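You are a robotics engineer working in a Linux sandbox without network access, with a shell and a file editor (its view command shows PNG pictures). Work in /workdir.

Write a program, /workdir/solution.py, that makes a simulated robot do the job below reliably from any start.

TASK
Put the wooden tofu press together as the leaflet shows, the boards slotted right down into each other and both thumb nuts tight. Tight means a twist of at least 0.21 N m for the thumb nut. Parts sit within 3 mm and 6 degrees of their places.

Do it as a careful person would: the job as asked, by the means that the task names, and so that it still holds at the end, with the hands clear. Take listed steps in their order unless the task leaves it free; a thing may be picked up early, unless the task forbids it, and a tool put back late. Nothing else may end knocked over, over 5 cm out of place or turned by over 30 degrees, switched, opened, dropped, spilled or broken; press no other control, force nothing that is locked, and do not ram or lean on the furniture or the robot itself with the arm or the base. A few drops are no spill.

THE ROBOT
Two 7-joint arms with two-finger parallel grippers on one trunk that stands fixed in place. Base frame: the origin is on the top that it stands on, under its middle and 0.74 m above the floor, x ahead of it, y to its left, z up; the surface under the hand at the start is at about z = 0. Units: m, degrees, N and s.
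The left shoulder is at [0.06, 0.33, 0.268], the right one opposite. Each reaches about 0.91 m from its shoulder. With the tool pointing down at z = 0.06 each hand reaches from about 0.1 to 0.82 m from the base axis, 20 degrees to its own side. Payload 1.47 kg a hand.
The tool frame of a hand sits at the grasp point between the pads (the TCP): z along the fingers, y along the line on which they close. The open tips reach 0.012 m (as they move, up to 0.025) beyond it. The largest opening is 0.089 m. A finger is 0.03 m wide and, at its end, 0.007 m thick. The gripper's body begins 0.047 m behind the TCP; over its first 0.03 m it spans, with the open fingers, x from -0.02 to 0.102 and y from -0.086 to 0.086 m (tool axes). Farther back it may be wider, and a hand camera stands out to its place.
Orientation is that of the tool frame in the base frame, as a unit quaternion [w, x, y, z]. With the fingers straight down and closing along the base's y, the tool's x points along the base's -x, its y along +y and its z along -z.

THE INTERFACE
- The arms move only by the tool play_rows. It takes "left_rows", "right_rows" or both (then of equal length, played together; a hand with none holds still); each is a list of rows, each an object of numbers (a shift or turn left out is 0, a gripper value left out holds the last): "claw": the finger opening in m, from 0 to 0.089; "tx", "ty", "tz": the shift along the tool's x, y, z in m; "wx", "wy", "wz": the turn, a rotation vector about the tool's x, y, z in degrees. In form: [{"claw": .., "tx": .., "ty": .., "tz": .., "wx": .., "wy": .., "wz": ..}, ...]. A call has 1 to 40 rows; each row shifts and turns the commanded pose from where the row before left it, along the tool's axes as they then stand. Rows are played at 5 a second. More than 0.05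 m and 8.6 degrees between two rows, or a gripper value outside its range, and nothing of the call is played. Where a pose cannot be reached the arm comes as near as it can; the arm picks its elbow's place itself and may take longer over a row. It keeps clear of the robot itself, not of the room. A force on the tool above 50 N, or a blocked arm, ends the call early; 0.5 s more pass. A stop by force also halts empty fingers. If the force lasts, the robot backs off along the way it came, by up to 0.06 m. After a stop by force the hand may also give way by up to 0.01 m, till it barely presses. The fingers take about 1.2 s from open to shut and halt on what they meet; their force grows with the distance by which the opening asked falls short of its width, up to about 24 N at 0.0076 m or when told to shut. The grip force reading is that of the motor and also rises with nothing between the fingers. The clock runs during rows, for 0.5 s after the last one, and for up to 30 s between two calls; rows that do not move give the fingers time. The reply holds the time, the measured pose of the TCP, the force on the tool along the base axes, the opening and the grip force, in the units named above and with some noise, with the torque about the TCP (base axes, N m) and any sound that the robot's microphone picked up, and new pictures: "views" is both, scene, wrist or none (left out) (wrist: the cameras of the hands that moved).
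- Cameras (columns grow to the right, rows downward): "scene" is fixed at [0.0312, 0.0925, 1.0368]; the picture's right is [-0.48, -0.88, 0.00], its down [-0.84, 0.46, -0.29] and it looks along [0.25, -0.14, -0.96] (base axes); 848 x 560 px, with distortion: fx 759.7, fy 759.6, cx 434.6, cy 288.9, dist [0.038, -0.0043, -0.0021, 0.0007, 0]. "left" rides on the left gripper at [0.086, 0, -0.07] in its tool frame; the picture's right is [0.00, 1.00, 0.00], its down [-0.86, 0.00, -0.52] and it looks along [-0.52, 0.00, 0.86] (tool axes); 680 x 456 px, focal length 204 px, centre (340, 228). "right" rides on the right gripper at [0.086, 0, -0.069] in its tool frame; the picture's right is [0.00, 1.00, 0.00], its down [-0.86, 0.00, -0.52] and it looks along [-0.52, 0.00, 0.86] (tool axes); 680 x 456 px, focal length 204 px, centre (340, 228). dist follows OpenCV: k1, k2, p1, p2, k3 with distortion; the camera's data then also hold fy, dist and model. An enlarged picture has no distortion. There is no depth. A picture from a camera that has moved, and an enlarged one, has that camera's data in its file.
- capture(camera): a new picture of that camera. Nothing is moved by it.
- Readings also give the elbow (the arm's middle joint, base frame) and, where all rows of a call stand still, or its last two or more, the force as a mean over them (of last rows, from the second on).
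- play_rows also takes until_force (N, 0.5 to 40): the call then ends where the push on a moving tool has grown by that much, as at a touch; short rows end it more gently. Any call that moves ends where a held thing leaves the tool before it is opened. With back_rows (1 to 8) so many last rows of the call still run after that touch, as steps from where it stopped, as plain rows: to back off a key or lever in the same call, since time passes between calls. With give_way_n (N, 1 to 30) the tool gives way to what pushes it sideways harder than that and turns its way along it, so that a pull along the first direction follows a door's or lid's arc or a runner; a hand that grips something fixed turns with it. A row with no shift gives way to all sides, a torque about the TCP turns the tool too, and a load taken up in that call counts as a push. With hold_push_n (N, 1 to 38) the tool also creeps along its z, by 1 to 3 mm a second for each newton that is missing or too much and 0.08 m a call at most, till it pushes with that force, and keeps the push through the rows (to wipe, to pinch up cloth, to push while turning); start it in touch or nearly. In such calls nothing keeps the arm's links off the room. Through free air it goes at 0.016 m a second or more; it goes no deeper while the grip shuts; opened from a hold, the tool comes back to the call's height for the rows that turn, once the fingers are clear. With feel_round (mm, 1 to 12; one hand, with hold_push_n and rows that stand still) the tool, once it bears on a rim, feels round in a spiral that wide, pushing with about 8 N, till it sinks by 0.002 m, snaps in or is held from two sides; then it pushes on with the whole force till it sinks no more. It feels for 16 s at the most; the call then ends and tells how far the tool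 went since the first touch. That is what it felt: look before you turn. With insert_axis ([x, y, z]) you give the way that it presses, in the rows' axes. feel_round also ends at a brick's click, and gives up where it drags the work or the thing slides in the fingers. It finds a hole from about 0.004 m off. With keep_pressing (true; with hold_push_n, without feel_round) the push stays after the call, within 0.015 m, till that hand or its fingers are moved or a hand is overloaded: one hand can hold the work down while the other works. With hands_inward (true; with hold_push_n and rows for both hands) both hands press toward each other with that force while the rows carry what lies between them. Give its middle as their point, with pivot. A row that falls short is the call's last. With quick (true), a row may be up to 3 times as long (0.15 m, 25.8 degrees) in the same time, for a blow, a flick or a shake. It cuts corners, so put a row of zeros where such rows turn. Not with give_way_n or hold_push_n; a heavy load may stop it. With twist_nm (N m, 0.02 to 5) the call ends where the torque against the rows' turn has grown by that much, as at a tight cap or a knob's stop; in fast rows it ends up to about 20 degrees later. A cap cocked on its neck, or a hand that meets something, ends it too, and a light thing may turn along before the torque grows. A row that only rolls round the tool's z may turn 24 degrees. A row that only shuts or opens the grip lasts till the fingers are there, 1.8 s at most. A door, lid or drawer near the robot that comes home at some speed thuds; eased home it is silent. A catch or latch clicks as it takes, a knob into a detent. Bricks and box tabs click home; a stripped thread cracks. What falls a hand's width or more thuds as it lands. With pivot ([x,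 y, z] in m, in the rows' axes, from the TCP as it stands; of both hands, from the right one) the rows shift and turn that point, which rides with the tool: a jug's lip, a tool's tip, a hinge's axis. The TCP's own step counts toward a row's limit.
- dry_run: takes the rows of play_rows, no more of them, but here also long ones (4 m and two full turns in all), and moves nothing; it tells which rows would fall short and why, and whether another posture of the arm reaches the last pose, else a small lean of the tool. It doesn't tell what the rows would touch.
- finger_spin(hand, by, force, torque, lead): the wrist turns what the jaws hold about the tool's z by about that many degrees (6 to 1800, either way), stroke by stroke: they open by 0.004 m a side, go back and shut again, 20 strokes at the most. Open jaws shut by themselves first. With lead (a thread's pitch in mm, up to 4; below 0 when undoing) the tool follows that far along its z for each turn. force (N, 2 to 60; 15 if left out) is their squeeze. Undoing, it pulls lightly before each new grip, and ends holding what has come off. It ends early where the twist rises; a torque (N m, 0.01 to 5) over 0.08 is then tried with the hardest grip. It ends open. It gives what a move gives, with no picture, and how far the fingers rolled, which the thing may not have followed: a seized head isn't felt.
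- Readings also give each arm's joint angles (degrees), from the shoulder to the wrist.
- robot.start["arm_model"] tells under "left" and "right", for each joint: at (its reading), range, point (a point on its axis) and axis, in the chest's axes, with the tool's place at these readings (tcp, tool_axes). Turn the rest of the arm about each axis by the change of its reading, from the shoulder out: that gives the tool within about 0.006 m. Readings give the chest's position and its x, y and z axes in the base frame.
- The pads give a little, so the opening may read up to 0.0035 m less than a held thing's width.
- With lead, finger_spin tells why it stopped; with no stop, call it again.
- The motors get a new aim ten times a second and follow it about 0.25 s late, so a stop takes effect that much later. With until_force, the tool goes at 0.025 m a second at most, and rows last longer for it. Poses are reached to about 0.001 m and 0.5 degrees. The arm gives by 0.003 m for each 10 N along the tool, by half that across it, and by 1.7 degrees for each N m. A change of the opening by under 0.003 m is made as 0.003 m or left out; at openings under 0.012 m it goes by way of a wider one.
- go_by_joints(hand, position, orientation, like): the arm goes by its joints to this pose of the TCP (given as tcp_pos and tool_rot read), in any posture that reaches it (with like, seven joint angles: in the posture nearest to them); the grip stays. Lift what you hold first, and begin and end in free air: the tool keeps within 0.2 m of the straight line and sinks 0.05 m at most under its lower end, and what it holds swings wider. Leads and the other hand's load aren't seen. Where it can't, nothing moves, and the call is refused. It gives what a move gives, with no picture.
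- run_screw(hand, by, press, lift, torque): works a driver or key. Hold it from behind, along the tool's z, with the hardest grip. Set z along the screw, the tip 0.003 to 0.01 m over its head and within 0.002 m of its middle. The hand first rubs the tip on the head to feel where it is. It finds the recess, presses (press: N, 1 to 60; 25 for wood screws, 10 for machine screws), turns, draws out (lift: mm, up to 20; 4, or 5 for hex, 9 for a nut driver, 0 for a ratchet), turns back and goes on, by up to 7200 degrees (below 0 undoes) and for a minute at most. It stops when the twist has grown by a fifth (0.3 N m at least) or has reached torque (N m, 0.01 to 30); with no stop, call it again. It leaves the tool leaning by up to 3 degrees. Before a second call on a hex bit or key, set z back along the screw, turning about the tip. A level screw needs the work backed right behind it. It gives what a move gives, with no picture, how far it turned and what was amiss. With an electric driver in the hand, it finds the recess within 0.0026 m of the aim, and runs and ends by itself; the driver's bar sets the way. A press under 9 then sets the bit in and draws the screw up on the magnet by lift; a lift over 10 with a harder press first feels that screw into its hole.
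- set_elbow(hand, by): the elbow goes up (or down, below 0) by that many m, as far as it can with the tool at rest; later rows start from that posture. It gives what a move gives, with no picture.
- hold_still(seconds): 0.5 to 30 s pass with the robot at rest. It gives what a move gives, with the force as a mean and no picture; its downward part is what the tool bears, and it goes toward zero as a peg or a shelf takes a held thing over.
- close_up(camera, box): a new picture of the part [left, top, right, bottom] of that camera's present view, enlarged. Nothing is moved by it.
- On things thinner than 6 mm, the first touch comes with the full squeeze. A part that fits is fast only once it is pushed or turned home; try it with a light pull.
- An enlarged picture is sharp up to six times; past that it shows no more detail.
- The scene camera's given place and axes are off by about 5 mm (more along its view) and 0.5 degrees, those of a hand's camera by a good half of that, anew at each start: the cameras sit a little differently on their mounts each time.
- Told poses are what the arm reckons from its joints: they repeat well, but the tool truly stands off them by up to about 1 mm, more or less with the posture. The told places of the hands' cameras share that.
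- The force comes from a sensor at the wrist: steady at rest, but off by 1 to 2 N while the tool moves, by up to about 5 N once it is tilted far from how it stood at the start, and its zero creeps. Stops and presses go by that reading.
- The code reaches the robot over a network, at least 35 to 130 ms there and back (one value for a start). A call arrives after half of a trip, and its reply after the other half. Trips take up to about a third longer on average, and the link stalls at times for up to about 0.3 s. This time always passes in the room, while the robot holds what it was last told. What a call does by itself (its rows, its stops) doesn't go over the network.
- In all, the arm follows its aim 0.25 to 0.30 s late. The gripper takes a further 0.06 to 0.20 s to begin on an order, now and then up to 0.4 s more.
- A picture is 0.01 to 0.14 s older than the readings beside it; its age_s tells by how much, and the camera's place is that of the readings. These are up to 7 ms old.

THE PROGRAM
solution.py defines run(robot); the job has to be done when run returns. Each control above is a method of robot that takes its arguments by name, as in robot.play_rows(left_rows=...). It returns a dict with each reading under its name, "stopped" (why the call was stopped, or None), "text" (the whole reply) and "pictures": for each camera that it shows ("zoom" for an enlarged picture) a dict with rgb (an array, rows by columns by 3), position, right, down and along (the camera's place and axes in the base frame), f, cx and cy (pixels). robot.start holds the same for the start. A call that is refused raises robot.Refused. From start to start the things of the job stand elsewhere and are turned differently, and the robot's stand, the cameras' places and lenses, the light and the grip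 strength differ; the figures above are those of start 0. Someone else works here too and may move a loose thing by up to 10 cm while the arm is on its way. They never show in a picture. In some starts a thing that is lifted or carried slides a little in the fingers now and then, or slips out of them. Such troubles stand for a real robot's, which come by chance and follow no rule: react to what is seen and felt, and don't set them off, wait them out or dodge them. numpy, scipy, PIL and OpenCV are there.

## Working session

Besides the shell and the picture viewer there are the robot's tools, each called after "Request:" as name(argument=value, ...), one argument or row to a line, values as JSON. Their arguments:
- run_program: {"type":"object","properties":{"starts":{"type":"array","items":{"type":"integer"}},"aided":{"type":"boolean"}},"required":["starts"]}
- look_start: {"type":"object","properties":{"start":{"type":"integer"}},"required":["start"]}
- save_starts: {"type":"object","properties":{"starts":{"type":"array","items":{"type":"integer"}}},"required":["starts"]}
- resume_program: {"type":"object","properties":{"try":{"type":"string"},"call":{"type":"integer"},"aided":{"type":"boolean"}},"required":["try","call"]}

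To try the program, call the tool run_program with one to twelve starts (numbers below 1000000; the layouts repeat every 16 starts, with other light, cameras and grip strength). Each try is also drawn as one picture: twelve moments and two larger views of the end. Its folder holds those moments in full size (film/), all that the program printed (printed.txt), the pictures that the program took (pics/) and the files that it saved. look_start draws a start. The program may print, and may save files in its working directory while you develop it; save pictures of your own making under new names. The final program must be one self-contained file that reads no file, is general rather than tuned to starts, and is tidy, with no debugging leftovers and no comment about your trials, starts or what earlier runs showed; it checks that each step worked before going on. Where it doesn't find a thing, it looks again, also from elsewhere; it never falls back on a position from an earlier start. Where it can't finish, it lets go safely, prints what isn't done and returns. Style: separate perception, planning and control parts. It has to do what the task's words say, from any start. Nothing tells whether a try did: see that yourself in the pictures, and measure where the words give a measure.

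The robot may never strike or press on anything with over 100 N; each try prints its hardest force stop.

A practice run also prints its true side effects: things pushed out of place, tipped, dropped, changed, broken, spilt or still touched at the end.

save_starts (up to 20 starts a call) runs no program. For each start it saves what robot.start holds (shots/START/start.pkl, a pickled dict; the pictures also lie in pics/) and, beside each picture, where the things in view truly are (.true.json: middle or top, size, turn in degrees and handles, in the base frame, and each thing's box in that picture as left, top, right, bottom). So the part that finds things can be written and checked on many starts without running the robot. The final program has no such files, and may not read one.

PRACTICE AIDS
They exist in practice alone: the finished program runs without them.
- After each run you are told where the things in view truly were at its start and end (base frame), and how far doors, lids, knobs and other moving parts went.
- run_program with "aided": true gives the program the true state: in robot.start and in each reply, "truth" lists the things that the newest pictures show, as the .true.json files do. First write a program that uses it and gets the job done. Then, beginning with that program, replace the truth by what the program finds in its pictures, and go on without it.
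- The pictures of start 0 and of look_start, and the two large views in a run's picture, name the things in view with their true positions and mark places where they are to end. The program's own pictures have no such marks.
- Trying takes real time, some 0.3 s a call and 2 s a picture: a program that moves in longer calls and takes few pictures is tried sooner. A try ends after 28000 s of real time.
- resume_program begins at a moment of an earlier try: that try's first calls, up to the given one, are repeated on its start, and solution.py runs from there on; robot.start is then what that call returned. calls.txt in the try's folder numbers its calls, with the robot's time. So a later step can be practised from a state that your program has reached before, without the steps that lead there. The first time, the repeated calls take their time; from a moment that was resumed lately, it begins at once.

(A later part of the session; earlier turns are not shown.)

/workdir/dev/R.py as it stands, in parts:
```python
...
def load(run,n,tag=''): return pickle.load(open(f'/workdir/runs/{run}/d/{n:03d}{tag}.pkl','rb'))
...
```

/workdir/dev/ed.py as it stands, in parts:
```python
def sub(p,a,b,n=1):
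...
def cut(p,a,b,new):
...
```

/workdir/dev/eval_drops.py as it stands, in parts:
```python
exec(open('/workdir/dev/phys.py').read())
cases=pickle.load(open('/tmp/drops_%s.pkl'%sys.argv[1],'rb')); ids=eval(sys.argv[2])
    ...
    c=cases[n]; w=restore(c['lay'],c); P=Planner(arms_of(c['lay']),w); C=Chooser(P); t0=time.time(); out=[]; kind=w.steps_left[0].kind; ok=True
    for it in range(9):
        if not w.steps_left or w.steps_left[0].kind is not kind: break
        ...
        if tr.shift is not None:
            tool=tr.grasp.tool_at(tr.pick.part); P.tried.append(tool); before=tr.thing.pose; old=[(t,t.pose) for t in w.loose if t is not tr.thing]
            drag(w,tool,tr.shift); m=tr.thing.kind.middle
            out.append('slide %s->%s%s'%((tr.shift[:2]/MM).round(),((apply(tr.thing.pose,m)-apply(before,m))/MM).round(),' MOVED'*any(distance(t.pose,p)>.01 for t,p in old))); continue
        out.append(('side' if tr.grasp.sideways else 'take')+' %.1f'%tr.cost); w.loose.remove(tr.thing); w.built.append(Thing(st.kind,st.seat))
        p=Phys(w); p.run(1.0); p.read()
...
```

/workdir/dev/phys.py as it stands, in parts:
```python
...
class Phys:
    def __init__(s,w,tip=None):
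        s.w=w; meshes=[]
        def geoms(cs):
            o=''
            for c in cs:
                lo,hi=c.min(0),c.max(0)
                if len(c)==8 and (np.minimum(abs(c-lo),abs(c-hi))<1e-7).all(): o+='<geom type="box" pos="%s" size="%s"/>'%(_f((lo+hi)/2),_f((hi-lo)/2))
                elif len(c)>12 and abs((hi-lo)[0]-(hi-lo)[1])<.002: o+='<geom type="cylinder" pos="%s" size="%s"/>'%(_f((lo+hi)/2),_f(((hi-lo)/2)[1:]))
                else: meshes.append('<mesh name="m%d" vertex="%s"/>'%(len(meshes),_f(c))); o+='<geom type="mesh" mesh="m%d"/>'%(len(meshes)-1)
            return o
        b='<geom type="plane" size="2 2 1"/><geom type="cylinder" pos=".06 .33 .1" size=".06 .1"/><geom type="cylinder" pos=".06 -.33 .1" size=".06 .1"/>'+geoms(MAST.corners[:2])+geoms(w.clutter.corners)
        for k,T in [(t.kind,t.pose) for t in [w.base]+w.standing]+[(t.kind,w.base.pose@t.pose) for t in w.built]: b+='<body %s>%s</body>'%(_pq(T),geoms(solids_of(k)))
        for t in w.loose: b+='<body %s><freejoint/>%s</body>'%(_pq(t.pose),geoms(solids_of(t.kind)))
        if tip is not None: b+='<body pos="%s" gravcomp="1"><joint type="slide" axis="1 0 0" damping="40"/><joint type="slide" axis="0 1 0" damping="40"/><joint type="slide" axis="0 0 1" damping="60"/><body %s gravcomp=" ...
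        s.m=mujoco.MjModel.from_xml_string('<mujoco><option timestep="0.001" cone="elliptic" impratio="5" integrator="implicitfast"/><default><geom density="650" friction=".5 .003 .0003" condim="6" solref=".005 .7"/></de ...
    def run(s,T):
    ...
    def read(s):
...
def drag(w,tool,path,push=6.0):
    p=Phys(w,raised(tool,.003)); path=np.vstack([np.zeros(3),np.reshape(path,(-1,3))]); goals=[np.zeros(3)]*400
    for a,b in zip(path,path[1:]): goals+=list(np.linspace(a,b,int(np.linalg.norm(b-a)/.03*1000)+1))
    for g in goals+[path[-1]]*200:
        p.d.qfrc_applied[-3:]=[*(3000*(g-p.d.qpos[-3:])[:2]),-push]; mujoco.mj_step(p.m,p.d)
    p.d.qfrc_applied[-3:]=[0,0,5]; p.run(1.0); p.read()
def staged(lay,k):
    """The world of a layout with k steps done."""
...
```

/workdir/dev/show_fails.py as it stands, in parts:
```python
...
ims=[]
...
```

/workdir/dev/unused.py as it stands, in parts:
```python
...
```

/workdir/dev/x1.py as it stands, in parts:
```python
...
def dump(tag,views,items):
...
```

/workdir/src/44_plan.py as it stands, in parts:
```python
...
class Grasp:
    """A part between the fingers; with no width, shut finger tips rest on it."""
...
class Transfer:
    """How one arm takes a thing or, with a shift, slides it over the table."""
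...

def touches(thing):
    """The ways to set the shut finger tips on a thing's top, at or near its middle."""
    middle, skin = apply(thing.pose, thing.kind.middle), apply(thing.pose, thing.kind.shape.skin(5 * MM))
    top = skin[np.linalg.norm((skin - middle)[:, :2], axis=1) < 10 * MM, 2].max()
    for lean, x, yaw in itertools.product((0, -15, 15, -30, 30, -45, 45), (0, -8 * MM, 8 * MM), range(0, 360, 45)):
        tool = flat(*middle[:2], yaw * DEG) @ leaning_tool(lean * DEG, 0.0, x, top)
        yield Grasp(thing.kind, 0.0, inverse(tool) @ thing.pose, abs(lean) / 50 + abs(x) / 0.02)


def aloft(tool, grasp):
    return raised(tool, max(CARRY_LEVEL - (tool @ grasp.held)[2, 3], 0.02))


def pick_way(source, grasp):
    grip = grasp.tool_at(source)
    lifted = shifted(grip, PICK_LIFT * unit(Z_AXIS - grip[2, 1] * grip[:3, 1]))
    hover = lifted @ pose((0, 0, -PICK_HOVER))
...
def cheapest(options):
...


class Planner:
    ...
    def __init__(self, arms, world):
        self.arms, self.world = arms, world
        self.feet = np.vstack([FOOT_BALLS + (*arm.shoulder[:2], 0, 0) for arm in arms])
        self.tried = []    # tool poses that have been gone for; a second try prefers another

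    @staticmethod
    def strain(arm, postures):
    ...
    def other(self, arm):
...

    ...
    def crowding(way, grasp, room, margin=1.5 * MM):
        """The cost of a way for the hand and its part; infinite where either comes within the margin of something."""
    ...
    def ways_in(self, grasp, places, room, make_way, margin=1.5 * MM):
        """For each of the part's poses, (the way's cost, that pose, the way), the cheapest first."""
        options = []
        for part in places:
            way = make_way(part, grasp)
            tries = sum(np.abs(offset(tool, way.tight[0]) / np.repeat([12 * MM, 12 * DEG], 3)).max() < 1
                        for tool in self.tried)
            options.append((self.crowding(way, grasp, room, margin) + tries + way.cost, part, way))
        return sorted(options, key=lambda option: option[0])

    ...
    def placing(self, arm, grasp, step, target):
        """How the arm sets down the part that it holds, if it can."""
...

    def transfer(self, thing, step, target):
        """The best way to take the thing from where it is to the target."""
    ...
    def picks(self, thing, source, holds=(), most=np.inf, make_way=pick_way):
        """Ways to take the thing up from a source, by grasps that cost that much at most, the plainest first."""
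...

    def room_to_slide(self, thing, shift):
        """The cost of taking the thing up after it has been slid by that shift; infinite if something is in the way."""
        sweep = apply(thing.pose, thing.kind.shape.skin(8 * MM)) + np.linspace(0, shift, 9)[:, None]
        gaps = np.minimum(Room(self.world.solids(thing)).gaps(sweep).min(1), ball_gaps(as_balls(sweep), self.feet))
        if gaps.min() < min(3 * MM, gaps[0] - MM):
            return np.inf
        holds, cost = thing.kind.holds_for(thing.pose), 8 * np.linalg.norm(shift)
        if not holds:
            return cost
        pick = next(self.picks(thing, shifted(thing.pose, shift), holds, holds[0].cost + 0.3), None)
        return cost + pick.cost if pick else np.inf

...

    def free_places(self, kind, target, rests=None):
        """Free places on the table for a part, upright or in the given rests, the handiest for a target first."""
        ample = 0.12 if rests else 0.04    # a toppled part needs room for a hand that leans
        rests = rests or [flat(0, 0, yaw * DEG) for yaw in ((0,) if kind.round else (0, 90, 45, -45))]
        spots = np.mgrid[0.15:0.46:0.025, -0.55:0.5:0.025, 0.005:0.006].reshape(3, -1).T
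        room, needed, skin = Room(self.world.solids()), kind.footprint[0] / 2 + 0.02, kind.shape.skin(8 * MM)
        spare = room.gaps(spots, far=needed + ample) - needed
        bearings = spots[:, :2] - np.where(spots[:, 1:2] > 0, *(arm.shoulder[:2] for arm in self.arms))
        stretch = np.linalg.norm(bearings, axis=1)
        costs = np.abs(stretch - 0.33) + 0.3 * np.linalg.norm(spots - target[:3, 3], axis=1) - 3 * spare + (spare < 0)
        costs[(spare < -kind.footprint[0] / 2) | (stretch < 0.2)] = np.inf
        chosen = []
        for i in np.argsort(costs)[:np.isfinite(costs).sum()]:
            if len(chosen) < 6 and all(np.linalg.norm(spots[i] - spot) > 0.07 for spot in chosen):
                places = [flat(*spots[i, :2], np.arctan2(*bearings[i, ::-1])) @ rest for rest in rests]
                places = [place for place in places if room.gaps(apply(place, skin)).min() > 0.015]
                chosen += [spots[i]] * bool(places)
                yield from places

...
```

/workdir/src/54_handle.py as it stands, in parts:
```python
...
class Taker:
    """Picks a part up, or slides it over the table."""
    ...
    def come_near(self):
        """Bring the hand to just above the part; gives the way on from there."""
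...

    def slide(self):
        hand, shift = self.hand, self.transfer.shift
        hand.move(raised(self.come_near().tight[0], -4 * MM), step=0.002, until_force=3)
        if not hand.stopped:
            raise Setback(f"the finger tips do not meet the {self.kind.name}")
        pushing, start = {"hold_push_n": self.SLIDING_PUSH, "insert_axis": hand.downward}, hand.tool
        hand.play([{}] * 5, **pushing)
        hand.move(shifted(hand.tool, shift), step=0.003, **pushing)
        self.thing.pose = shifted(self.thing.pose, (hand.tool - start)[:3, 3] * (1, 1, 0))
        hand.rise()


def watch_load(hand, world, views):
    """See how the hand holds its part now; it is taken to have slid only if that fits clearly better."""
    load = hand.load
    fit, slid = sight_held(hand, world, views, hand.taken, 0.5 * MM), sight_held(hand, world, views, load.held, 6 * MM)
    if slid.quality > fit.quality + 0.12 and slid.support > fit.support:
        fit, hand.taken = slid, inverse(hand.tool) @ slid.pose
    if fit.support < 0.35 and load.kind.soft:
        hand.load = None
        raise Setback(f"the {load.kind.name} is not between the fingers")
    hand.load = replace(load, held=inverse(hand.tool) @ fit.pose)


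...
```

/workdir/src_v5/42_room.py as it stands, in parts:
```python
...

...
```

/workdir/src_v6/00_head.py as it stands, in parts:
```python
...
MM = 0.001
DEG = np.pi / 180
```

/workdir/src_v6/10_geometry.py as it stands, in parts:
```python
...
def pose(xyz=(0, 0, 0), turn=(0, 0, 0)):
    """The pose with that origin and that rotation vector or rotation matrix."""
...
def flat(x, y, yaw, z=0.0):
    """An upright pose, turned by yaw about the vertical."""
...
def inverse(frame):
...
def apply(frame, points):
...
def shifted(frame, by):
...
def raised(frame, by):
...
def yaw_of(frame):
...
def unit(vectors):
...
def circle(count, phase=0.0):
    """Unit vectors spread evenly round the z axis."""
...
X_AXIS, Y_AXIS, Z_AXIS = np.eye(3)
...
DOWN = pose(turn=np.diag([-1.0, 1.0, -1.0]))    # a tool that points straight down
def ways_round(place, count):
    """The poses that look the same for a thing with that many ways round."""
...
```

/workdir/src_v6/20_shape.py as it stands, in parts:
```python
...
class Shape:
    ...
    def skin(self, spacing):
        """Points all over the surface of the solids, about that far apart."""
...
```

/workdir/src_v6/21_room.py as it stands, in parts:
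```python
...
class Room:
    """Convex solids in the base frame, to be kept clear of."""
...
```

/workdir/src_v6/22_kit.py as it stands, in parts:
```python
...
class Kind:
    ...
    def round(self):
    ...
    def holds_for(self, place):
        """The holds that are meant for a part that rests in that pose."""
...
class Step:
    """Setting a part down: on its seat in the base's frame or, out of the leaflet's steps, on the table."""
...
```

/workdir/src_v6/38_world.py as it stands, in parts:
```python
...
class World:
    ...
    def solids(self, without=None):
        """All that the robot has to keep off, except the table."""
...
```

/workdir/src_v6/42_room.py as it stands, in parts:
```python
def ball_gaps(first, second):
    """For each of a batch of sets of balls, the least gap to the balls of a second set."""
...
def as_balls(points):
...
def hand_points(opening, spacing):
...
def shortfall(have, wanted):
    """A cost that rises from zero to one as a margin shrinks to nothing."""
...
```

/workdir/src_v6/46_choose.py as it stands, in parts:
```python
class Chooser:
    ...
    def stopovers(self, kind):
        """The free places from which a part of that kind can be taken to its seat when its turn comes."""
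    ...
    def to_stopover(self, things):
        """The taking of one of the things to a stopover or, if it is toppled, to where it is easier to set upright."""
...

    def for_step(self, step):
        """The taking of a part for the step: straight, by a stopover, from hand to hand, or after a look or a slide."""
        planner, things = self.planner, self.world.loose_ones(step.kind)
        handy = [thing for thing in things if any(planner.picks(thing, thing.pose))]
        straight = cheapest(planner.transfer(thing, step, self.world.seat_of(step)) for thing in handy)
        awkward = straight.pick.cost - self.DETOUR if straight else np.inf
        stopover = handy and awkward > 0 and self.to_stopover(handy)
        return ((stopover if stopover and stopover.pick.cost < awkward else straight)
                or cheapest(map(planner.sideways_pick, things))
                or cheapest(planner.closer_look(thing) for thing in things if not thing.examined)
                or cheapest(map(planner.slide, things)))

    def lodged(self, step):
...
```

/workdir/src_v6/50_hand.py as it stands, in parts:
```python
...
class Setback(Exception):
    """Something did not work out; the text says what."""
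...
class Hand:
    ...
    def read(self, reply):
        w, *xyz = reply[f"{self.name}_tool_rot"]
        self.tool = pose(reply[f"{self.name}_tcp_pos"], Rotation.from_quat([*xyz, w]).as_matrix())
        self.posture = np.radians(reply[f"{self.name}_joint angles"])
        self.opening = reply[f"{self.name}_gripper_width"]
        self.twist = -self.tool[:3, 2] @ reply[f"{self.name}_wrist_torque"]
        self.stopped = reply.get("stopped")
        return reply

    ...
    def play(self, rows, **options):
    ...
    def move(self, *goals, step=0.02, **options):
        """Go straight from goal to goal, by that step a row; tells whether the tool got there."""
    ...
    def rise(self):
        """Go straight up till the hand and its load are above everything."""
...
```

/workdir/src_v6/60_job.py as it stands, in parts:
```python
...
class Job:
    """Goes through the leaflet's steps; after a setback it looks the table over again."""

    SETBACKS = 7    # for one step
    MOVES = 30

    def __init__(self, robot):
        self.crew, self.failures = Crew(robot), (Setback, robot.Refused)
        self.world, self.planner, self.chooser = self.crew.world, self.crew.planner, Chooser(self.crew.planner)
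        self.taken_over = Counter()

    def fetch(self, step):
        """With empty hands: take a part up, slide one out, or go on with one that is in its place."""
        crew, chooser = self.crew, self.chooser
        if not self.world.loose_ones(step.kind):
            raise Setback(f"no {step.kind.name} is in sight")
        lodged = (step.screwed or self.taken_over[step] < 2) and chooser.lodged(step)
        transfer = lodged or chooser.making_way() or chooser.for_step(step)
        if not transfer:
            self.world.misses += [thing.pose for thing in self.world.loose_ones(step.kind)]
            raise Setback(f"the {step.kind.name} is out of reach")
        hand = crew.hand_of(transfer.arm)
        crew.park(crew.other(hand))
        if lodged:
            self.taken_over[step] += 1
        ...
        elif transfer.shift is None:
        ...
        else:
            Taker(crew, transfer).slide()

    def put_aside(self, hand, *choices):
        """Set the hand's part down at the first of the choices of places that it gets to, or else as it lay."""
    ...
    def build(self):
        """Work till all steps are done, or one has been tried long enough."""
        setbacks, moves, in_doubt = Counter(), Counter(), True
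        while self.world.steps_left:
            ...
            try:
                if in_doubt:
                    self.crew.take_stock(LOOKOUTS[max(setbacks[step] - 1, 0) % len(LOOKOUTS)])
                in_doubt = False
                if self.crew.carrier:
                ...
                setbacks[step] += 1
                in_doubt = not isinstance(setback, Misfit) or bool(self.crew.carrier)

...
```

View /workdir/pics/a.png

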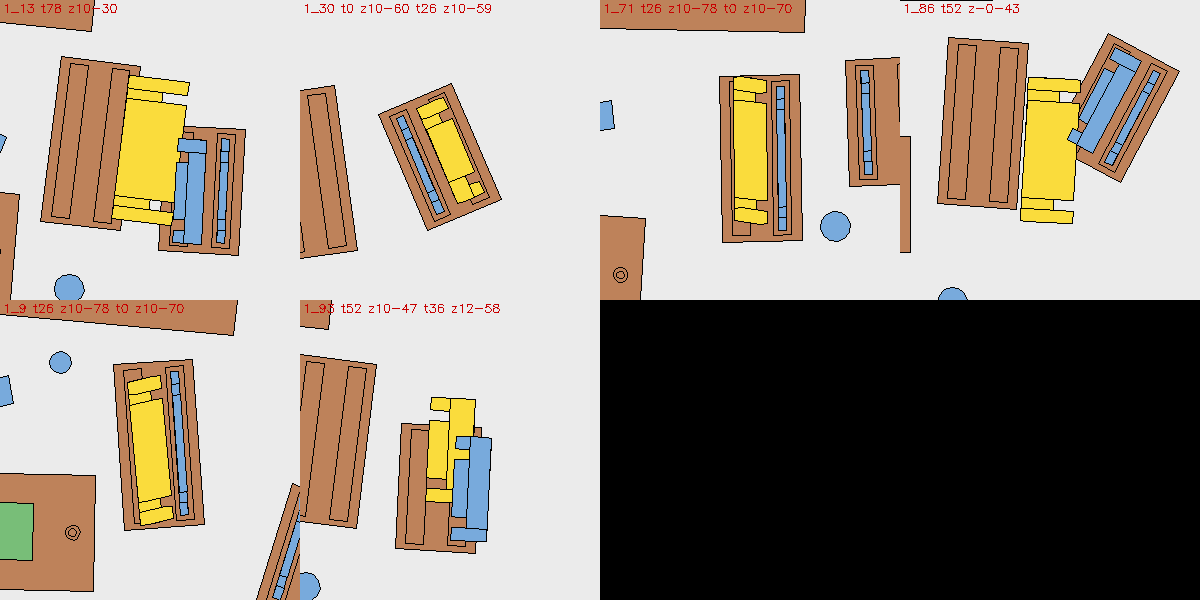

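```bash
cd /workdir && cat > /tmp/e1.py <<'EOF'
exec(open('/workdir/dev/ed.py').read())
cut('44_plan.py','''    def room_to_slide(self, thing, shift):''','''    def free_places(''','''    def sweep_gaps(self, thing, shift):
        """The gaps round the thing's skin, one row for each stage of a shift."""
        sweep = apply(thing.pose, thing.kind.shape.skin(8 * MM)) + np.linspace(0, shift, 9)[:, None]
        to_feet = ball_gaps(as_balls(sweep[..., None, :]), self.feet)
        return np.minimum(Room(self.world.solids(thing)).gaps(sweep, far=0.03), to_feet)

    def slide_cost(self, thing, shift):
        """The cost of taking the thing up after it has been slid by that shift; infinite if something is in the way."""
        holds, gaps = thing.kind.holds_for(thing.pose), self.sweep_gaps(thing, shift).min(1)
        would_tip = apply(thing.pose, thing.kind.corners)[:, 2].max() > 0.04
        if gaps.min() < min(3 * MM, gaps[0] - MM) or (would_tip and holds):
            return np.inf
        if not holds:
            return 0.0
        pick = next(self.picks(thing, shifted(thing.pose, shift), holds, holds[0].cost + 0.3), None)
        return pick.cost if pick else np.inf

    def nudge_cost(self, thing, shift):
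        """A rough cost for a shift toward open space, on which the thing may tip, turn or ride over what it meets."""
        gaps = self.sweep_gaps(thing, shift)
        overlaps = np.clip(-gaps, 0, 5 * MM).mean(1)
        rearward = shortfall(thing.pose[0, 3] + shift[0], 0.12)
        return (overlaps.max() - overlaps[0]) / (0.1 * MM) - gaps[-1].mean() / (4 * MM) + rearward

    def slide(self, thing, cost_of):
        """How a thing that no grasp gets at is slid to where there is room, or into a pose that has a hold."""
        if thing.kind.soft:
            return None
        room, middle = Room(self.world.solids(thing)), apply(thing.pose, thing.kind.middle)
        shifts = [length * way for length in (0.04, 0.07, 0.11) for way in circle(12, yaw_of(thing.pose))]
        tried = [end - start for start, end in self.slid if np.linalg.norm(start - middle) < 0.02]
        costs = np.array([cost_of(thing, shift) + 8 * np.linalg.norm(shift)
                          + 2 * sum(unit(shift) @ unit(other) > 0.8 for other in tried) for shift in shifts])
        for i in np.argsort(costs)[:min(6, np.isfinite(costs).sum())]:
            best, make_way = None, functools.partial(slide_way, shift=shifts[i])
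            for grasp, arm in itertools.product(touches(thing), self.arms):
                reach = self.reach(arm, grasp, self.ways_in(grasp, [thing.pose], room, make_way, 5 * MM), room)
                cost = reach and costs[i] + grasp.cost + reach.cost
                best = cheapest([best, reach and Transfer(cost, arm, thing, grasp, reach, shifts[i])])
            if best:
                return best
        return None

''')
sub('44_plan.py','''        self.tried = []    # tool poses that have been gone for; a second try prefers another
''','''        self.tried = []    # tool poses that have been gone for; a second try prefers another
        self.slid = []     # likewise, from where to where things were to be slid
''')
sub('46_choose.py','''                or cheapest(map(planner.slide, things)))
''','''                or cheapest(planner.slide(thing, planner.slide_cost) for thing in things)
                or self.clearing(things)
                or cheapest(planner.slide(thing, planner.nudge_cost) for thing in things))
''')
sub('46_choose.py','''    def for_step(self, step):
        """The taking of a part for the step: straight, by a stopover, from hand to hand, or after a look or a slide."""
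''','''    def clearing(self, things):
        """The taking away of another part that lies close to one of the things."""
        room = Room([(thing.kind.shape, thing.pose) for thing in things])
        near = [other for other in self.world.loose if other not in things
                and room.gaps(apply(other.pose, other.kind.shape.skin(8 * MM))).min() < 15 * MM]
        return cheapest(self.to_stopover([other]) for other in near if any(self.planner.picks(other, other.pose)))

    def for_step(self, step):
        """The plainest way to get at a part for the step."""
''')
sub('54_handle.py','''        hand, shift = self.hand, self.transfer.shift
''','''        hand, shift, middle = self.hand, self.transfer.shift, apply(self.thing.pose, self.kind.middle)
        self.crew.planner.slid.append((middle, middle + shift))
''')
EOF
python3 /tmp/e1.py && python3 dev/build.py && python3 dev/unused.py; grep -n "def circle" -A4 src/10_geometry.py
sed -i 's/damping="60"/damping="400"/; s/\/.03\*1000/\/.015*1000/; s/goals=\[np.zeros(3)\]\*400/goals=[np.zeros(3)]*700/; s/=\[0,0,5\]; p.run(1.0)/=[0,0,30]; p.run(1.0)/' dev/phys.py
python3 - <<'EOF'
s=open('/workdir/dev/eval_drops.py').read()
s=s.replace("P.tried.append(tool); before","P.tried.append(tool); mid=apply(tr.thing.pose,tr.thing.kind.middle); P.slid.append((mid,mid+tr.shift)); before")
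s=s.replace("        out.append(('side'","""        if tr.thing.kind is not kind:
            pl=next(filter(None,(P.placing(tr.arm,tr.grasp,Step(tr.thing.kind,None),p) for p in C.stopovers(tr.thing.kind))),None); out.append('clear '+tr.thing.kind.name+('' if pl else ' NOPLACE'))
            if pl: tr.thing.pose=pl.part
            else: w.loose.remove(tr.thing)
            p=Phys(w); p.run(1.0); p.read(); continue
        out.append(('side'""").replace("range(9)","range(12)")
open('/workdir/dev/eval_drops.py','w').write(s)
EOF
pkill -f eval_drops; rm /tmp/fail_*; export OMP_NUM_THREADS=1; (timeout 560 python3 dev/eval_drops.py 1 "[9,13,30]" > /tmp/ev0.txt 2>&1 &  timeout 560 python3 dev/eval_drops.py 1 "[71,86,93]" > /tmp/ev1.txt 2>&1; wait); cat /tmp/ev0.txt /tmp/ev1.txt
```

```text
2732 lines
once: ['numpy']
long []
89:def circle(count, phase=0.0):
90-    """Unit vectors spread evenly round the z axis."""
91-    angles = phase + np.arange(count) * 2 * np.pi / count
92-    return np.c_[np.cos(angles), np.sin(angles), np.zeros(count)]
93-
9 9 long board OK slide [  5. -70.]->[  1. -10.  -1.] | take 0.6 | take 0.2 44s
13 13 long board FAIL take 0.0 | slide [-40.   5.]->[-12.   5.  -3.] | slide [40. -5.]->[12. -2.  0.] | slide [-40.   5.]->[-9.  1. -0.] | slide [40. -5.]->[13. -2.  0.] | slide [-40.   5.]->[-12.   1.  -0.] | slide [40. -5.]->[13. -2.  0.] | slide [-40.   5.]->[-10.   1.  -0.] | slide [40. -5.]->[11. -1.  2.] | slide [-40.   5.]->[-10.   1.  -2.] | slide [40. -5.]->[15. -2.  0.] | slide [40. -5.]->[ 5. -0.  1.] 251s
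30 14 short board OK slide [ 27. -64.]->[  7. -15.   0.] | take 1.9 | take 2.3 41s
71 7 long board OK slide [-36.  60.]->[-9. 12. -4.] MOVED | take 1.0 | take 0.0 48s
86 6 long board OK take 0.0 | slide [40. -2.]->[25.  0. -2.] | slide [-40.   3.]->[-28.   1.  -0.] | slide [-40.   2.]->[-30.   0.  -0.] | slide [-40.  -2.]->[-29.   0.  -5.] MOVED | side 0.4 105s
93 13 short board OK slide [-40.   2.]->[-36. -50. -16.] MOVED | slide [-40.   2.]->[-26.   3.   0.] | slide [-38. -14.]->[-28.  -9.  -5.] | slide [-14. -37.]->[-12. -30.  -7.] | side 1.6 | slide [-40.   4.]->[-22.   5.   0.] | slide [-40.   2.]->[ -6. -12.  -2.] | slide [-12. -38.]->[ -7. -21. -11.] | side 2.9 116s
```

```bash
cd /workdir && cat > /tmp/e1.py <<'EOF'
exec(open('/workdir/dev/ed.py').read())
sub('44_plan.py','''        shifts = [length * way for length in (0.04, 0.07, 0.11) for way in circle(12, yaw_of(thing.pose))]
        tried = [end - start for start, end in self.slid if np.linalg.norm(start - middle) < 0.02]
        costs = np.array([cost_of(thing, shift) + 8 * np.linalg.norm(shift)
                          + 2 * sum(unit(shift) @ unit(other) > 0.8 for other in tried) for shift in shifts])
''','''        tried = [shift for start, shift in self.slid if np.linalg.norm(start - middle) < 0.02]
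        shifts = [length * way for length in (0.04, 0.07, 0.11) for way in circle(12, yaw_of(thing.pose))
                  if all(np.linalg.norm(length * way - shift) > 0.025 for shift in tried)]
        costs = np.array([cost_of(thing, shift) + 8 * np.linalg.norm(shift) for shift in shifts])
''')
sub('44_plan.py','# likewise, from where to where things were to be slid','# from where things have been slid, and by which shift; none is tried twice')
cut('54_handle.py','''    def slide(self):''','''def watch_load(''','''    def slide(self):
        """Drag the thing along under the finger tips, till they meet something or run off it."""
        hand, shift = self.hand, self.transfer.shift
        self.crew.planner.slid.append((apply(self.thing.pose, self.kind.middle), shift))
        hand.move(raised(self.come_near().tight[0], -4 * MM), step=0.002, until_force=3)
        if not hand.stopped:
            raise Setback(f"the finger tips do not meet the {self.kind.name}")
        pushing, start = {"hold_push_n": self.SLIDING_PUSH, "insert_axis": hand.downward}, hand.tool
        hand.play([{}] * 5, **pushing)
        count = round(np.linalg.norm(shift) / 0.01)
        for _ in range(count):
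            hand.move(shifted(hand.tool, shift / count), step=0.003, **pushing)
            if hand.stopped or (start - hand.tool)[2, 3] > 15 * MM or np.hypot(*hand.force[:2]) > 2 * self.SLIDING_PUSH:
                break
        hand.rise()


''')
sub('50_hand.py','''        self.twist = -self''','''        self.force = reply[f"{self.name}_force"]
        self.twist = -self''')
sub('60_job.py','''        self.taken_over = Counter()
''','''        self.taken_over = Counter()
        self.in_doubt = True    # things may not be where the world has them
''')
sub('60_job.py','''            Taker(crew, transfer).slide()
''','''            Taker(crew, transfer).slide()
            self.in_doubt = True
''')
sub('60_job.py','setbacks, moves, in_doubt = Counter(), Counter(), True','setbacks, moves = Counter(), Counter()')
sub('60_job.py','''                if in_doubt:''','''                if self.in_doubt:''')
sub('60_job.py','''                in_doubt = False''','''                self.in_doubt = False''')
sub('60_job.py','''                in_doubt = not''','''                self.in_doubt = not''')
sub('60_job.py','SETBACKS = 7 ','SETBACKS = 12 ')
sub('60_job.py','MOVES = 30','MOVES = 40')
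EOF
python3 /tmp/e1.py && python3 dev/build.py && python3 dev/unused.py
sed -i 's/P.slid.append((mid,mid+tr.shift))/P.slid.append((mid,tr.shift))/' dev/eval_drops.py
python3 - <<'EOF'
s=open('/workdir/dev/phys.py').read()
s=s.replace("mujoco.mj_step(p.m,p.d)\n    p.d.qfrc","mujoco.mj_step(p.m,p.d)\n        if p.d.qpos[-1]<-.023 or np.hypot(*p.d.qfrc_applied[-3:-1])>14: break\n    p.d.qfrc")
open('/workdir/dev/phys.py','w').write(s)
EOF
export OMP_NUM_THREADS=1; python3 dev/gen_drops.py 2 128 "[0,5,6,7,8,9,10]" | head -1;  python3 dev/gen_drops.py 3 160 "[1,2,3,4]" | head -1;
cat > /tmp/add112.py <<'EOF'
exec(open('/workdir/dev/phys.py').read())
L=pickle.load(open('/tmp/w112.pkl','rb')); pickle.dump([dict(lay=0,built=2,loose=L['loose'])],open('/tmp/drops_4.pkl','wb'))
EOF
python3 /tmp/add112.py
(python3 dev/eval_drops.py 4 "[0]" > /tmp/ev0.txt 2>&1; python3 dev/eval_drops.py 1 "[13,86,93]" >> /tmp/ev0.txt 2>&1; python3 dev/eval_drops.py 3 "range(160)" > /tmp/ev3.txt 2>&1) > /dev/null 2>&1 &
(python3 dev/eval_drops.py 2 "range(128)" > /tmp/ev2.txt 2>&1) > /dev/null 2>&1 &
sleep 480; cat /tmp/ev0.txt;  grep -v "OK take [0-9.]* [0-9]*s\|OK side [0-9.]* [0-9]*s\|OK take [0-9.]* | take [0-9.]* [0-9]*s" /tmp/ev2.txt; wc -l /tmp/ev2.txt
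```

```text
2739 lines
once: ['numpy']
long []
128 7.91722846031189
160 23.669764041900635
0 0 long board OK slide [ 68. -16.]->[ 57. -12.  -3.] | side 0.4 19s
13 13 long board OK take 0.0 | slide [-40.   5.]->[-12.   5.  -3.] | slide [40. -5.]->[12. -2.  0.] | slide [69. -9.]->[11. -1.  1.] | slide [40. -5.]->[ 4. -0.  1.] | side 2.2 99s
86 6 long board OK take 0.0 | slide [40. -2.]->[25.  0. -2.] | slide [-40.   3.]->[-28.   1.  -0.] | slide [-40.   2.]->[-30.   0.  -0.] | slide [-40.  -2.]->[-29.   0.  -5.] MOVED | side 0.4 129s
93 13 short board OK slide [-40.   2.]->[-36. -50. -16.] MOVED | slide [-40.   2.]->[-26.   3.   0.] | slide [-38. -14.]->[-28.  -9.  -5.] | slide [-14. -37.]->[-12. -30.  -7.] | side 1.6 | slide [-40.   4.]->[-22.   5.   0.] | slide [-40.   2.]->[ -6. -12.  -2.] | slide [-30. -27.]->[ 1. -0. -0.] | slide [  8. -39.]->[  4. -22. -11.] | slide [-25. -31.]->[-22. -27.  -0.] | side 0.6 190s
0 0 thumb nut OK take 0.9 | slide [ 25. -31.]->[ 7. -2.  0.] | slide [-68. -15.]->[-2. -4. -0.] | take 1.4 30s
10 10 press bar OK slide [38. 12.]->[ 17.  14. -42.] | slide [40.  5.]->[37.  4.  0.] | take 0.1 47s
26 10 thumb nut OK take 0.8 | slide [-38. -12.]->[-26.   6.   2.] | take 4.7 23s
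30 /tmp/ev2.txt
```

```bash
cd /workdir && cat src/36_stray.py; sed -n 74,180p src/38_world.py
```

```text
class Clues:
    """What a far view tells about a thing that may lie anyhow, beside or on the known (shape, pose) pairs."""

    BLURS = (3.0, 1.5, 0.7)    # pixels of the small picture

    def __init__(self, view, kind, known):
        self.view = view
        hidden, taken = (mask[::2, ::2] > 0 for mask in (view.covered, view.without(known).covered))
        colour = view.colours[kind.colour]
        self.filling = np.float32(np.where(hidden, 0.4, np.where(taken, 0.3 + 0.4 * colour, colour)))
        explained = np.zeros(hidden.shape, bool)
        for shape, place in known:
            columns, rows = np.int32(seen_edges(view, shape, place)[1] / 2).T
            explained[rows, columns] = True
        creases = creases_in(view.logs, 0.04) * ~(hidden | ndimage.binary_dilation(explained, np.ones((3, 3))))
        creases = np.float32(np.dstack([creases.real, creases.imag]))
        self.creases = [cv2.GaussianBlur(creases, (0, 0), blur) * float(np.hypot(1, blur)) for blur in self.BLURS]
        random, samples = np.random.default_rng(0), kind.shape.samples
        self.samples = random.permutation(samples[samples[:, 13] == 0])[:90]
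        self.skin = random.permutation(kind.shape.skin(6 * MM))[:40]

    def colour_at(self, points):
        pixels = self.view.project(points)
        return np.where(self.view.shows(pixels), self.view.sample(self.filling, pixels), 0.4)

    def rate(self, places, sharpness):
        """For each pose, how well the thing's colour fills it and edges run along its own."""
        points, tangents, first, second = (self.samples[:, i:i + 3] for i in (0, 3, 6, 9))
        eyes = np.einsum("ni,nij->nj", self.view.eye - places[:, :3, 3], places[:, :3, :3])
        facing = np.maximum(*(eyes @ normals.T - (points * normals).sum(1) for normals in (first, second))) > 0
        pixels, further = (self.view.project(placed_all(places, points + k * tangents)) for k in (0, MM))
        x, y = np.moveaxis(further - pixels, -1, 0)
        real, imaginary = np.moveaxis(self.view.sample(self.creases[sharpness], pixels), -1, 0)
        along = (real * (x * x - y * y) - imaginary * 2 * x * y) / (x * x + y * y + 0.05)
        groups = np.c_[np.abs(tangents[:, 0]) > 0.7, np.abs(tangents[:, 0]) <= 0.7].astype(float)
        edges = (np.clip(along, 0, 1) * facing) @ groups / np.maximum(facing @ groups, 1)
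        return np.sqrt(edges.prod(1)) * self.colour_at(placed_all(places, self.skin)).mean(1)


def stray_sites(kind, clues, hints):
    """Patches of space in which the views see the thing's colour, the likeliest first, as their points and odds."""
    spots = np.stack([TABLE_AREA.points(level)[::3, ::3] for level in np.arange(0.005, 0.13, 0.01)], 2)
    odds = np.prod([clue.colour_at(spots.reshape(len(spots), -1, 3)) for clue in clues], 0).reshape(spots.shape[:3])
    odds = odds ** 3 * np.exp(-spots[..., 2] / 0.05)
    ground, reach = spots[:, :, 0, :2], kind.footprint[0] / 2 + 0.03
    promise = ndimage.gaussian_filter(odds.sum(2), kind.footprint[1] / (9 * Area.CELL) + 1) ** 0.5
    promise *= np.exp(-np.min([np.linalg.norm(ground - hint[:2, 3], axis=2) for hint in hints], 0) / 0.1)
    while promise.max() > 0:
        ways = np.linalg.norm(ground - ground.reshape(-1, 2)[promise.argmax()], axis=2)
        yield spots[ways < reach].reshape(-1, 3), odds[ways < reach].ravel() + 1e-20
        promise[ways < reach] = 0


def random_places(site, skin, random, count):
    """Poses that a fallen thing may have, each with a point of its skin at a point of the site."""
    spots, odds = site
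    spots = random.choice(spots, count, p=odds / odds.sum())
    angles = random.uniform(-np.pi, np.pi, (count, 3))
    angles[:, 0] = np.where(random.random(count) < 0.5, angles[:, 0], random.integers(4, size=count) * np.pi / 2)
    angles[:, 1] *= random.choice((0.05, 0.15, 0.5), count)
    places = np.tile(np.eye(4), (count, 1, 1))
    places[:, :3, :3] = Rotation.from_euler("xyz", angles).as_matrix()
    places[:, :3, 3] = spots - (places[:, :3, :3] @ random.choice(skin, count)[..., None])[..., 0]
    return places


def levers_of(points):
    """How far the points typically lie from each of the axes through their middle."""
    return np.sqrt(points.var(0).sum() - points.var(0))


def jostled(places, corners, random, spread):
    """The poses, each shifted and turned by about that much at its corners, and kept above the table."""
    moves = spread * random.standard_normal((len(places), 6)) * random.choice((0.3, 0.7, 1.5), (len(places), 1))
    steps = np.tile(np.eye(4), (len(places), 1, 1))
    steps[:, :3, :3] = Rotation.from_rotvec(moves[:, 3:] / levers_of(corners)).as_matrix()
    steps[:, :3, 3] = moves[:, :3] + corners.mean(0) - steps[:, :3, :3] @ corners.mean(0)
    places = places @ steps
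    places[:, 2, 3] -= np.minimum(placed_all(places, corners)[..., 2].min(1), 0)
    return places


def stray_places(kind, clues, site, random):
    """The likeliest poses of a fallen thing at a site: random ones climb, and the best go on."""
    corners = kind.corners

    def rate(places, sharpness):
        batches = np.array_split(places, len(places) // 2000 + 1)
        return np.concatenate([sum(clue.rate(batch, sharpness) for clue in clues) for batch in batches]) / len(clues)

    places = jostled(random_places(site, clues[0].skin, random, 30000), corners, random, 0.0)
    for sharpness, climbers, rounds, spread in ((0, 4000, 25, 6 * MM), (1, 1000, 50, 4 * MM), (2, 250, 100, 2 * MM)):
        scores = rate(places, sharpness)
        best = np.argsort(-scores)[:climbers]
        places, scores = places[best], scores[best]
        for _ in range(rounds):
            tries = jostled(places, corners, random, spread)
            ratings = rate(tries, sharpness)
            places[ratings > scores], scores = tries[ratings > scores], np.maximum(ratings, scores)
    places = places[np.argsort(-scores)]
    cells = np.rint(placed_all(places, kind.middle[None])[:, 0] / (6 * MM))
    return places[np.sort(np.unique(cells, axis=0, return_index=True)[1])[:16]]


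def find_stray(kind, views, known, guesses, hints):
    """The best fit of a thing in any pose: at one of the guessed poses, or else at a site near the hinted places."""
    clues, random, room = [Clues(view, kind, known) for view in views], np.random.default_rng(0), Room(known)
    sigma = 4 * MM / np.r_[1, 1, 1, levers_of(kind.corners)]
    sigma[3:] = np.minimum(sigma[3:], 7 * DEG)

    def merit(fit):
        skin = apply(fit.pose, clues[0].skin)
        core = 0.7 * skin + 0.3 * apply(fit.pose, kind.middle)
        possible = np.median(room.gaps(core)) > -MM and skin[:, 2].min() > -4 * MM
        return possible * fit.evidence * np.mean([clue.colour_at(skin[None]) for clue in clues])

    def refined(place):
        return fit_edges(views, kind.shape, place, sigma, place @ pose(kind.middle), known)

    best = Fit(pose())
    searches = (stray_places(kind, clues, site, random) for site in stray_sites(kind, clues, hints))
    for places in itertools.chain([guesses], itertools.islice(searches, 3)):
        best = max([best, *map(refined, places)], key=merit)
        for _ in range(12 * (merit(best) > 0)):
            best = max(best, refined(jostled(best.pose[None], kind.corners, random, 5 * MM)[0]), key=merit)
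        if best.quality > 0.85:
            break
    return replace(best, pose=kind.plainest(best.pose))
class Survey:
    """Takes stock of the table from far views: wide ones, and sharper ones of the work area."""

    LEAST_MERIT = 0.17

    def __init__(self, wide, sharp):
        for view in wide + sharp:
            view.colours = colours_of(view)
        self.wide, self.sharp, self.bare = wide, sharp, sharp

    def cover(self, things):
        self.wide, self.sharp = ([view.without(things) for view in views] for views in (self.wide, self.sharp))

    def best(self, options):
        """Of the (merit, things) options, the things of the best one, if that is good enough."""
        merit, things = max(options, key=lambda option: option[0], default=(0, []))
        things = things if merit > self.LEAST_MERIT else []
        self.cover([(thing.kind.shape, thing.pose) for thing in things])
        return things

    def base(self, built, before):
        """The base with what is built on it; in doubt, it has not been turned end for end."""
        press = BASE.carrying([(thing.kind, thing.pose) for thing in built])
        press, options = replace(press, colour="wood" if built else "dark"), []
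        for score, place in likely_places(press, self.sharp, TABLE_AREA, 3):
            for way in ways_round(place, 2 if built else 1):
                fit = fit_from_afar(press, self.sharp, way)
                favour = 1.2 if built and fit.pose[:3, 0] @ before.pose[:3, 0] > 0 else 1.0
                options.append((favour * score * fit.support ** 2, [Thing(press, fit.pose)]))
        return next((Thing(BASE, self.aligned(press, thing.pose)) for thing in self.best(options)), None)

    def aligned(self, kind, place):
        """Shift the cameras till they agree on a thing's place; gives that place, midway between their own."""
        fits = [fit_from_afar(kind, [view], place) for view in self.bare]
        if min(fit.support for fit in fits) < 0.5:
            return place
        middle = np.mean([fit.pose[:3, 3] for fit in fits], 0)
        for fit, sharp, bare in zip(fits, self.sharp, self.bare):
            sharp.frame = bare.frame = shifted(bare.frame, middle - fit.pose[:3, 3])
        return pose(middle, place[:3, :3])

    def rack(self, board, wanted):
        """A board's rack, followed by the boards in it."""
        rack, options = RACKS[board], []
        loads = [slots for count in range(wanted + 1) for slots in itertools.combinations(RACK_SLOTS, count)]
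        for score, place in likely_places(rack, self.sharp, TABLE_AREA, 3):
            fits = [(fit_from_afar(rack.carrying([(board, slot) for slot in slots]), self.sharp, place), slots)
                    for slots in loads]
            fit, slots = max(fits, key=lambda pair: pair[0].evidence)
            things = [Thing(rack, fit.pose)] + [Thing(board, fit.pose @ slot) for slot in slots]
            options.append((score * fit.support ** 2, things))
        return self.best(options)

    def leaflet(self, base):
        area = Area((0.4, base.pose[1, 3] - 0.3), (0.7, base.pose[1, 3] + 0.3))
        return self.best([(merit, [Thing(LEAFLET, fit.pose)]) for merit, fit in find(LEAFLET, self.wide, area)])

    def parts(self, world, kind, wanted):
        found = [(merit * world.odds(fit.pose), fit)
                 for merit, fit in find(kind, self.sharp, TABLE_AREA, count=10 if kind.round else 3)]
        things = []
        for merit, fit in sorted(found, key=lambda pair: -pair[0]):
            if len(things) < wanted and all(distance(fit.pose, thing.pose) > kind.footprint[1] / 2
                                            for thing in things):
                things += self.best([(merit, [Thing(kind, fit.pose)])])
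        return things

    def strays(self, world, kind, wanted, guesses, hints):
        """Look for parts of that kind in any pose, where one is missing or does not look level."""
        racks = [thing.pose for thing in world.standing if thing.kind is RACKS.get(kind)]
        guesses = guesses + [rack @ slot @ lean for rack in racks for slot in RACK_SLOTS for lean in SLOT_LEANS]
        things = world.loose_ones(kind)
        for thing in things + [None] * (wanted - len(things)):
            known, level = world.seen_solids(thing), Fit(pose())
            if thing:
                level = fit_part(self.bare, kind, thing.pose, [2 * MM, 2 * MM, MM, 0, 0, DEG], None, known)
            if level.quality < 0.7:
                fit = find_stray(kind, self.bare, known, guesses + [level.pose] * bool(thing), hints)
                if fit.quality > 0.68 and fit.evidence > 1.3 * max(level.evidence, 0) + 30:
                    world.loose = [other for other in world.loose if other is not thing] + [Thing(kind, fit.pose)]

    def update(self, world, wanted, hints):
        """Fill in the world, in which the wanted kinds should lie loose; tells whether the base was found.

        The first of them may have fallen, near one of the hinted places.
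        """
        base, before = self.base(world.built, world.base), world.loose + world.standing
        if not base:
            return False
        world.base, world.standing, world.loose = base, self.leaflet(base), []
        for board, rack in RACKS.items():
            things = self.rack(board, wanted.count(board)) or [thing for thing in before if thing.kind is rack]
            world.standing += things[:1]
            world.loose += things[1:]
        for kind in (PLUNGER, BAR, PLATE, BUFFER, NUT):
            if kind in wanted:
                world.loose += self.parts(world, kind, wanted.count(kind))
        for kind in wanted[:1]:
            guesses = [thing.pose for thing in before if thing.kind is kind]
            guesses.append(world.seat_of(world.step_for(kind)))
            self.strays(world, kind, wanted.count(kind), guesses, hints + guesses)
        if world.guessed:
            ys = [thing.pose[1, 3] for thing in world.loose + world.standing + [base]]
            world.walls, world.guessed = walls_shape(max(0.55, max(ys) + 0.2), min(-0.48, min(ys) - 0.2)), False
        world.clutter = find_clutter([view.without(world.seen_solids(), grow=15 * MM) for view in self.wide])
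        return True
```

```bash
sleep 570; grep -h "FAIL\|Error\|NOPLACE" /tmp/ev2.txt /tmp/ev3.txt; wc -l /tmp/ev2.txt /tmp/ev3.txt
```

```text
30 14 thumb nut FAIL  361s
31 15 buffer FAIL take 0.0 4s
45 13 buffer FAIL  1s
66 2 thumb nut FAIL  20s
20 4 short board FAIL take 2.7 | slide [-92. -60.]->[-25.   4.  -6.] 72s
  78 /tmp/ev2.txt
  31 /tmp/ev3.txt
 109 total
```

```bash
sleep 575; grep -h "FAIL\|Error\|NOPLACE" /tmp/ev2.txt /tmp/ev3.txt; wc -l /tmp/ev2.txt /tmp/ev3.txt
```

```text
30 14 thumb nut FAIL  361s
31 15 buffer FAIL take 0.0 4s
45 13 buffer FAIL  1s
66 2 thumb nut FAIL  20s
78 14 thumb nut FAIL  357s
20 4 short board FAIL take 2.7 | slide [-92. -60.]->[-25.   4.  -6.] 72s
38 6 long board FAIL take 0.0 | slide [70.  5.]->[16.  1. -0.] | slide [40.  3.]->[ 0. -1. -0.] 90s
  94 /tmp/ev2.txt
  53 /tmp/ev3.txt
 147 total
```

```bash
sleep 500; grep -h "FAIL\|Error\|NOPLACE" /tmp/ev2.txt /tmp/ev3.txt; wc -l /tmp/ev2.txt /tmp/ev3.txt; cd /workdir;  python3 dev/show_fails.py /tmp/fail_[23]_*.pkl
```

```text
30 14 thumb nut FAIL  361s
31 15 buffer FAIL take 0.0 4s
45 13 buffer FAIL  1s
66 2 thumb nut FAIL  20s
78 14 thumb nut FAIL  357s
94 14 thumb nut FAIL take 0.2 441s
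20 4 short board FAIL take 2.7 | slide [-92. -60.]->[-25.   4.  -6.] 72s
38 6 long board FAIL take 0.0 | slide [70.  5.]->[16.  1. -0.] | slide [40.  3.]->[ 0. -1. -0.] 90s
 119 /tmp/ev2.txt
  61 /tmp/ev3.txt
 180 total
```

View /workdir/pics/a.png

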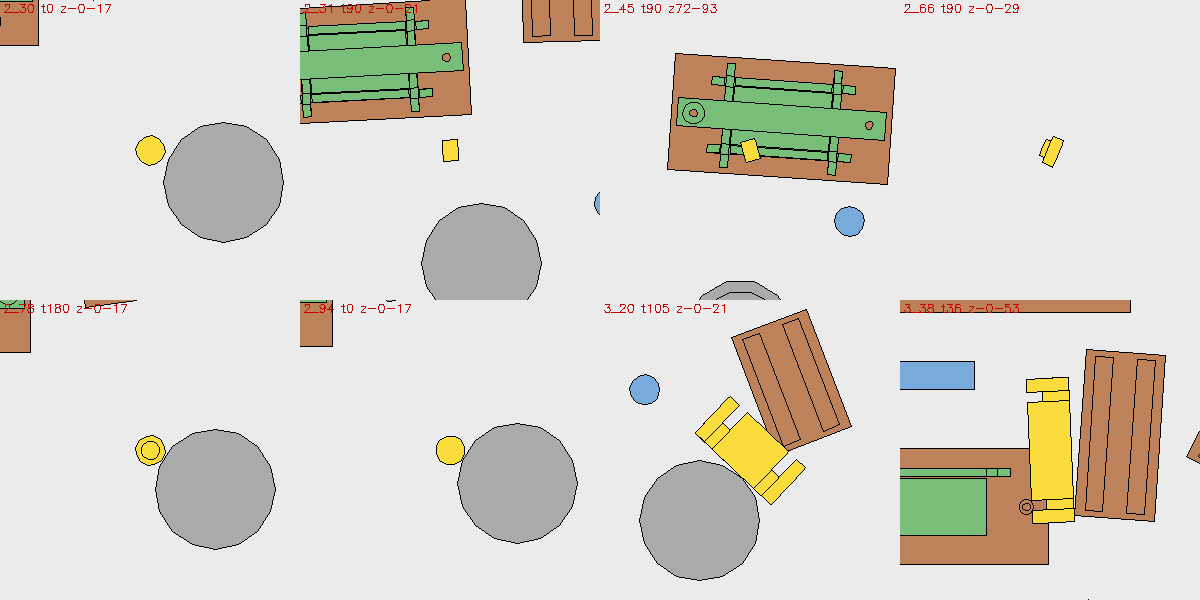

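```bash
cd /workdir && cat > /tmp/e1.py <<'EOF'
exec(open('/workdir/dev/ed.py').read())
cut('44_plan.py','''def touches(thing):''','''def aloft(''','''def touches(thing):
    """The ways to set the shut finger tips on a thing's top, at or near its middle, the plainest first."""
    middle, skin = apply(thing.pose, thing.kind.middle), apply(thing.pose, thing.kind.shape.skin(5 * MM))
    top = skin[np.linalg.norm((skin - middle)[:, :2], axis=1) < 10 * MM, 2].max()
    tips, options = hand_points(0.0, 3 * MM), []
    for lean, bearing in [(0, 0), *itertools.product((15, 30, 45), (90, 270, 0))]:
        tool = DOWN @ pose(turn=lean * DEG * circle(1, bearing * DEG)[0])
        points = apply(tool, tips)
        tool = shifted(tool, -points[points[:, 2] < points[:, 2].min() + 0.2 * MM].mean(0))
        for way, aside in itertools.product(ways_round(flat(*middle[:2], 0, top), 8), (0, -8 * MM, 8 * MM)):
            held = inverse(way @ shifted(tool, aside * (X_AXIS if bearing else Y_AXIS))) @ thing.pose
            options.append(Grasp(thing.kind, 0.0, held, lean / 50 + abs(aside) / 0.02 + 0.3 * (lean and not bearing)))
    return sorted(options, key=lambda grasp: grasp.cost)


''')
sub('44_plan.py','''            options.append((self.crowding(way, grasp, room, margin) + tries + way.cost, part, way))
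''','''            underfoot = ball_gaps(as_balls(apply(way.tight[0], hand_points(grasp.opening, 0.025))), self.feet) < 4 * MM
            cost = np.inf if underfoot else self.crowding(way, grasp, room, margin) + tries + way.cost
            options.append((cost, part, way))
''')
sub('44_plan.py','''        if gaps.min() < min(3 * MM, gaps[0] - MM) or (would_tip and holds):''','''        if gaps.min() < min(3 * MM, gaps[0] - MM) or (would_tip and holds) or thing.kind.soft:''')
cut('44_plan.py','''    def slide(self, thing, cost_of):''','''    def free_places(''','''    def drags(self, thing, options, shift):
        """The ways to slide the thing by that shift, with the given touches."""
        room, make_way = Room(self.world.solids(thing)), functools.partial(slide_way, shift=shift)
        for grasp in options:
            ways = self.ways_in(grasp, [thing.pose], room, make_way, 5 * MM)
            for arm in self.arms:
                reach = self.reach(arm, grasp, ways, room)
                if reach:
                    yield Transfer(grasp.cost + reach.cost, arm, thing, grasp, reach, shift)

    def slide(self, thing, cost_of):
        """How a thing that no grasp gets at is slid to where there is room, or into a pose that has a hold."""
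        usable = (grasp for grasp in touches(thing) if any(self.drags(thing, [grasp], np.zeros(3))))
        options, middle = list(itertools.islice(usable, 40)), apply(thing.pose, thing.kind.middle)
        tried = [shift for start, shift in self.slid if np.linalg.norm(start - middle) < 0.02]
        shifts = [length * way for length in (0.04, 0.07, 0.11) for way in circle(12, yaw_of(thing.pose))
                  if options and all(np.linalg.norm(length * way - shift) > 0.025 for shift in tried)]
        costs = np.array([cost_of(thing, shift) + 8 * np.linalg.norm(shift) for shift in shifts])
        for i in np.argsort(costs)[:np.isfinite(costs).sum()]:
            best = cheapest(self.drags(thing, options, shifts[i]))
            if best:
                return replace(best, cost=best.cost + costs[i])
        return None

''')
EOF
python3 /tmp/e1.py; grep -n "_AXIS *=\|_AXIS,.*=" src/*.py; grep -n "^def ball_gaps" -A5 src/42_room.py | head -3; python3 dev/build.py && python3 dev/unused.py; grep -n "leaning_tool" src/*.py; grep -h "FAIL\|Error\|NOPLACE" /tmp/ev2.txt /tmp/ev3.txt | tail -n +9; wc -l /tmp/ev2.txt /tmp/ev3.txt
```

```text
src/10_geometry.py:95:X_AXIS, Y_AXIS, Z_AXIS = np.eye(3)
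1:def ball_gaps(first, second):
2-    """For each of a batch of sets of balls, the least gap to the balls of a second set."""
3-    a, b = first[..., :3], second[..., :3]
2752 lines
once: ['numpy']
long []
src/44_plan.py:65:def leaning_tool(lean, width, x, tip_level):
src/44_plan.py:82:            tool = leaning_tool(lean, hold.width, shift, hold.tip_level + 2.5 * MM * shallow)
61 13 short board FAIL slide [ -7. -70.]->[-0.  1.  0.] | slide [ 29. -64.]->[ 3. -3. -5.] | slide [-38. -59.]->[-0.  0.  0.] | slide [  -6. -110.]->[0. 0. 0.] | slide [ 50. -98.]->[ 0. -0. -0.] | slide [-60. -92.]->[-0.  0.  0.] | slide [ 92. -60.]->[0. 0. 0.] | slide [-98. -50.]->[-1.  1.  0.] | slide [ 50. -98.]->[  1. -19. -11.] MOVED | slide [ -1. -40.]->[ -1. -23. -10.] | side 0.3 | slide [ 18. -36.]->[ 16. -31.   0.] 428s
 128 /tmp/ev2.txt
  67 /tmp/ev3.txt
 195 total
```

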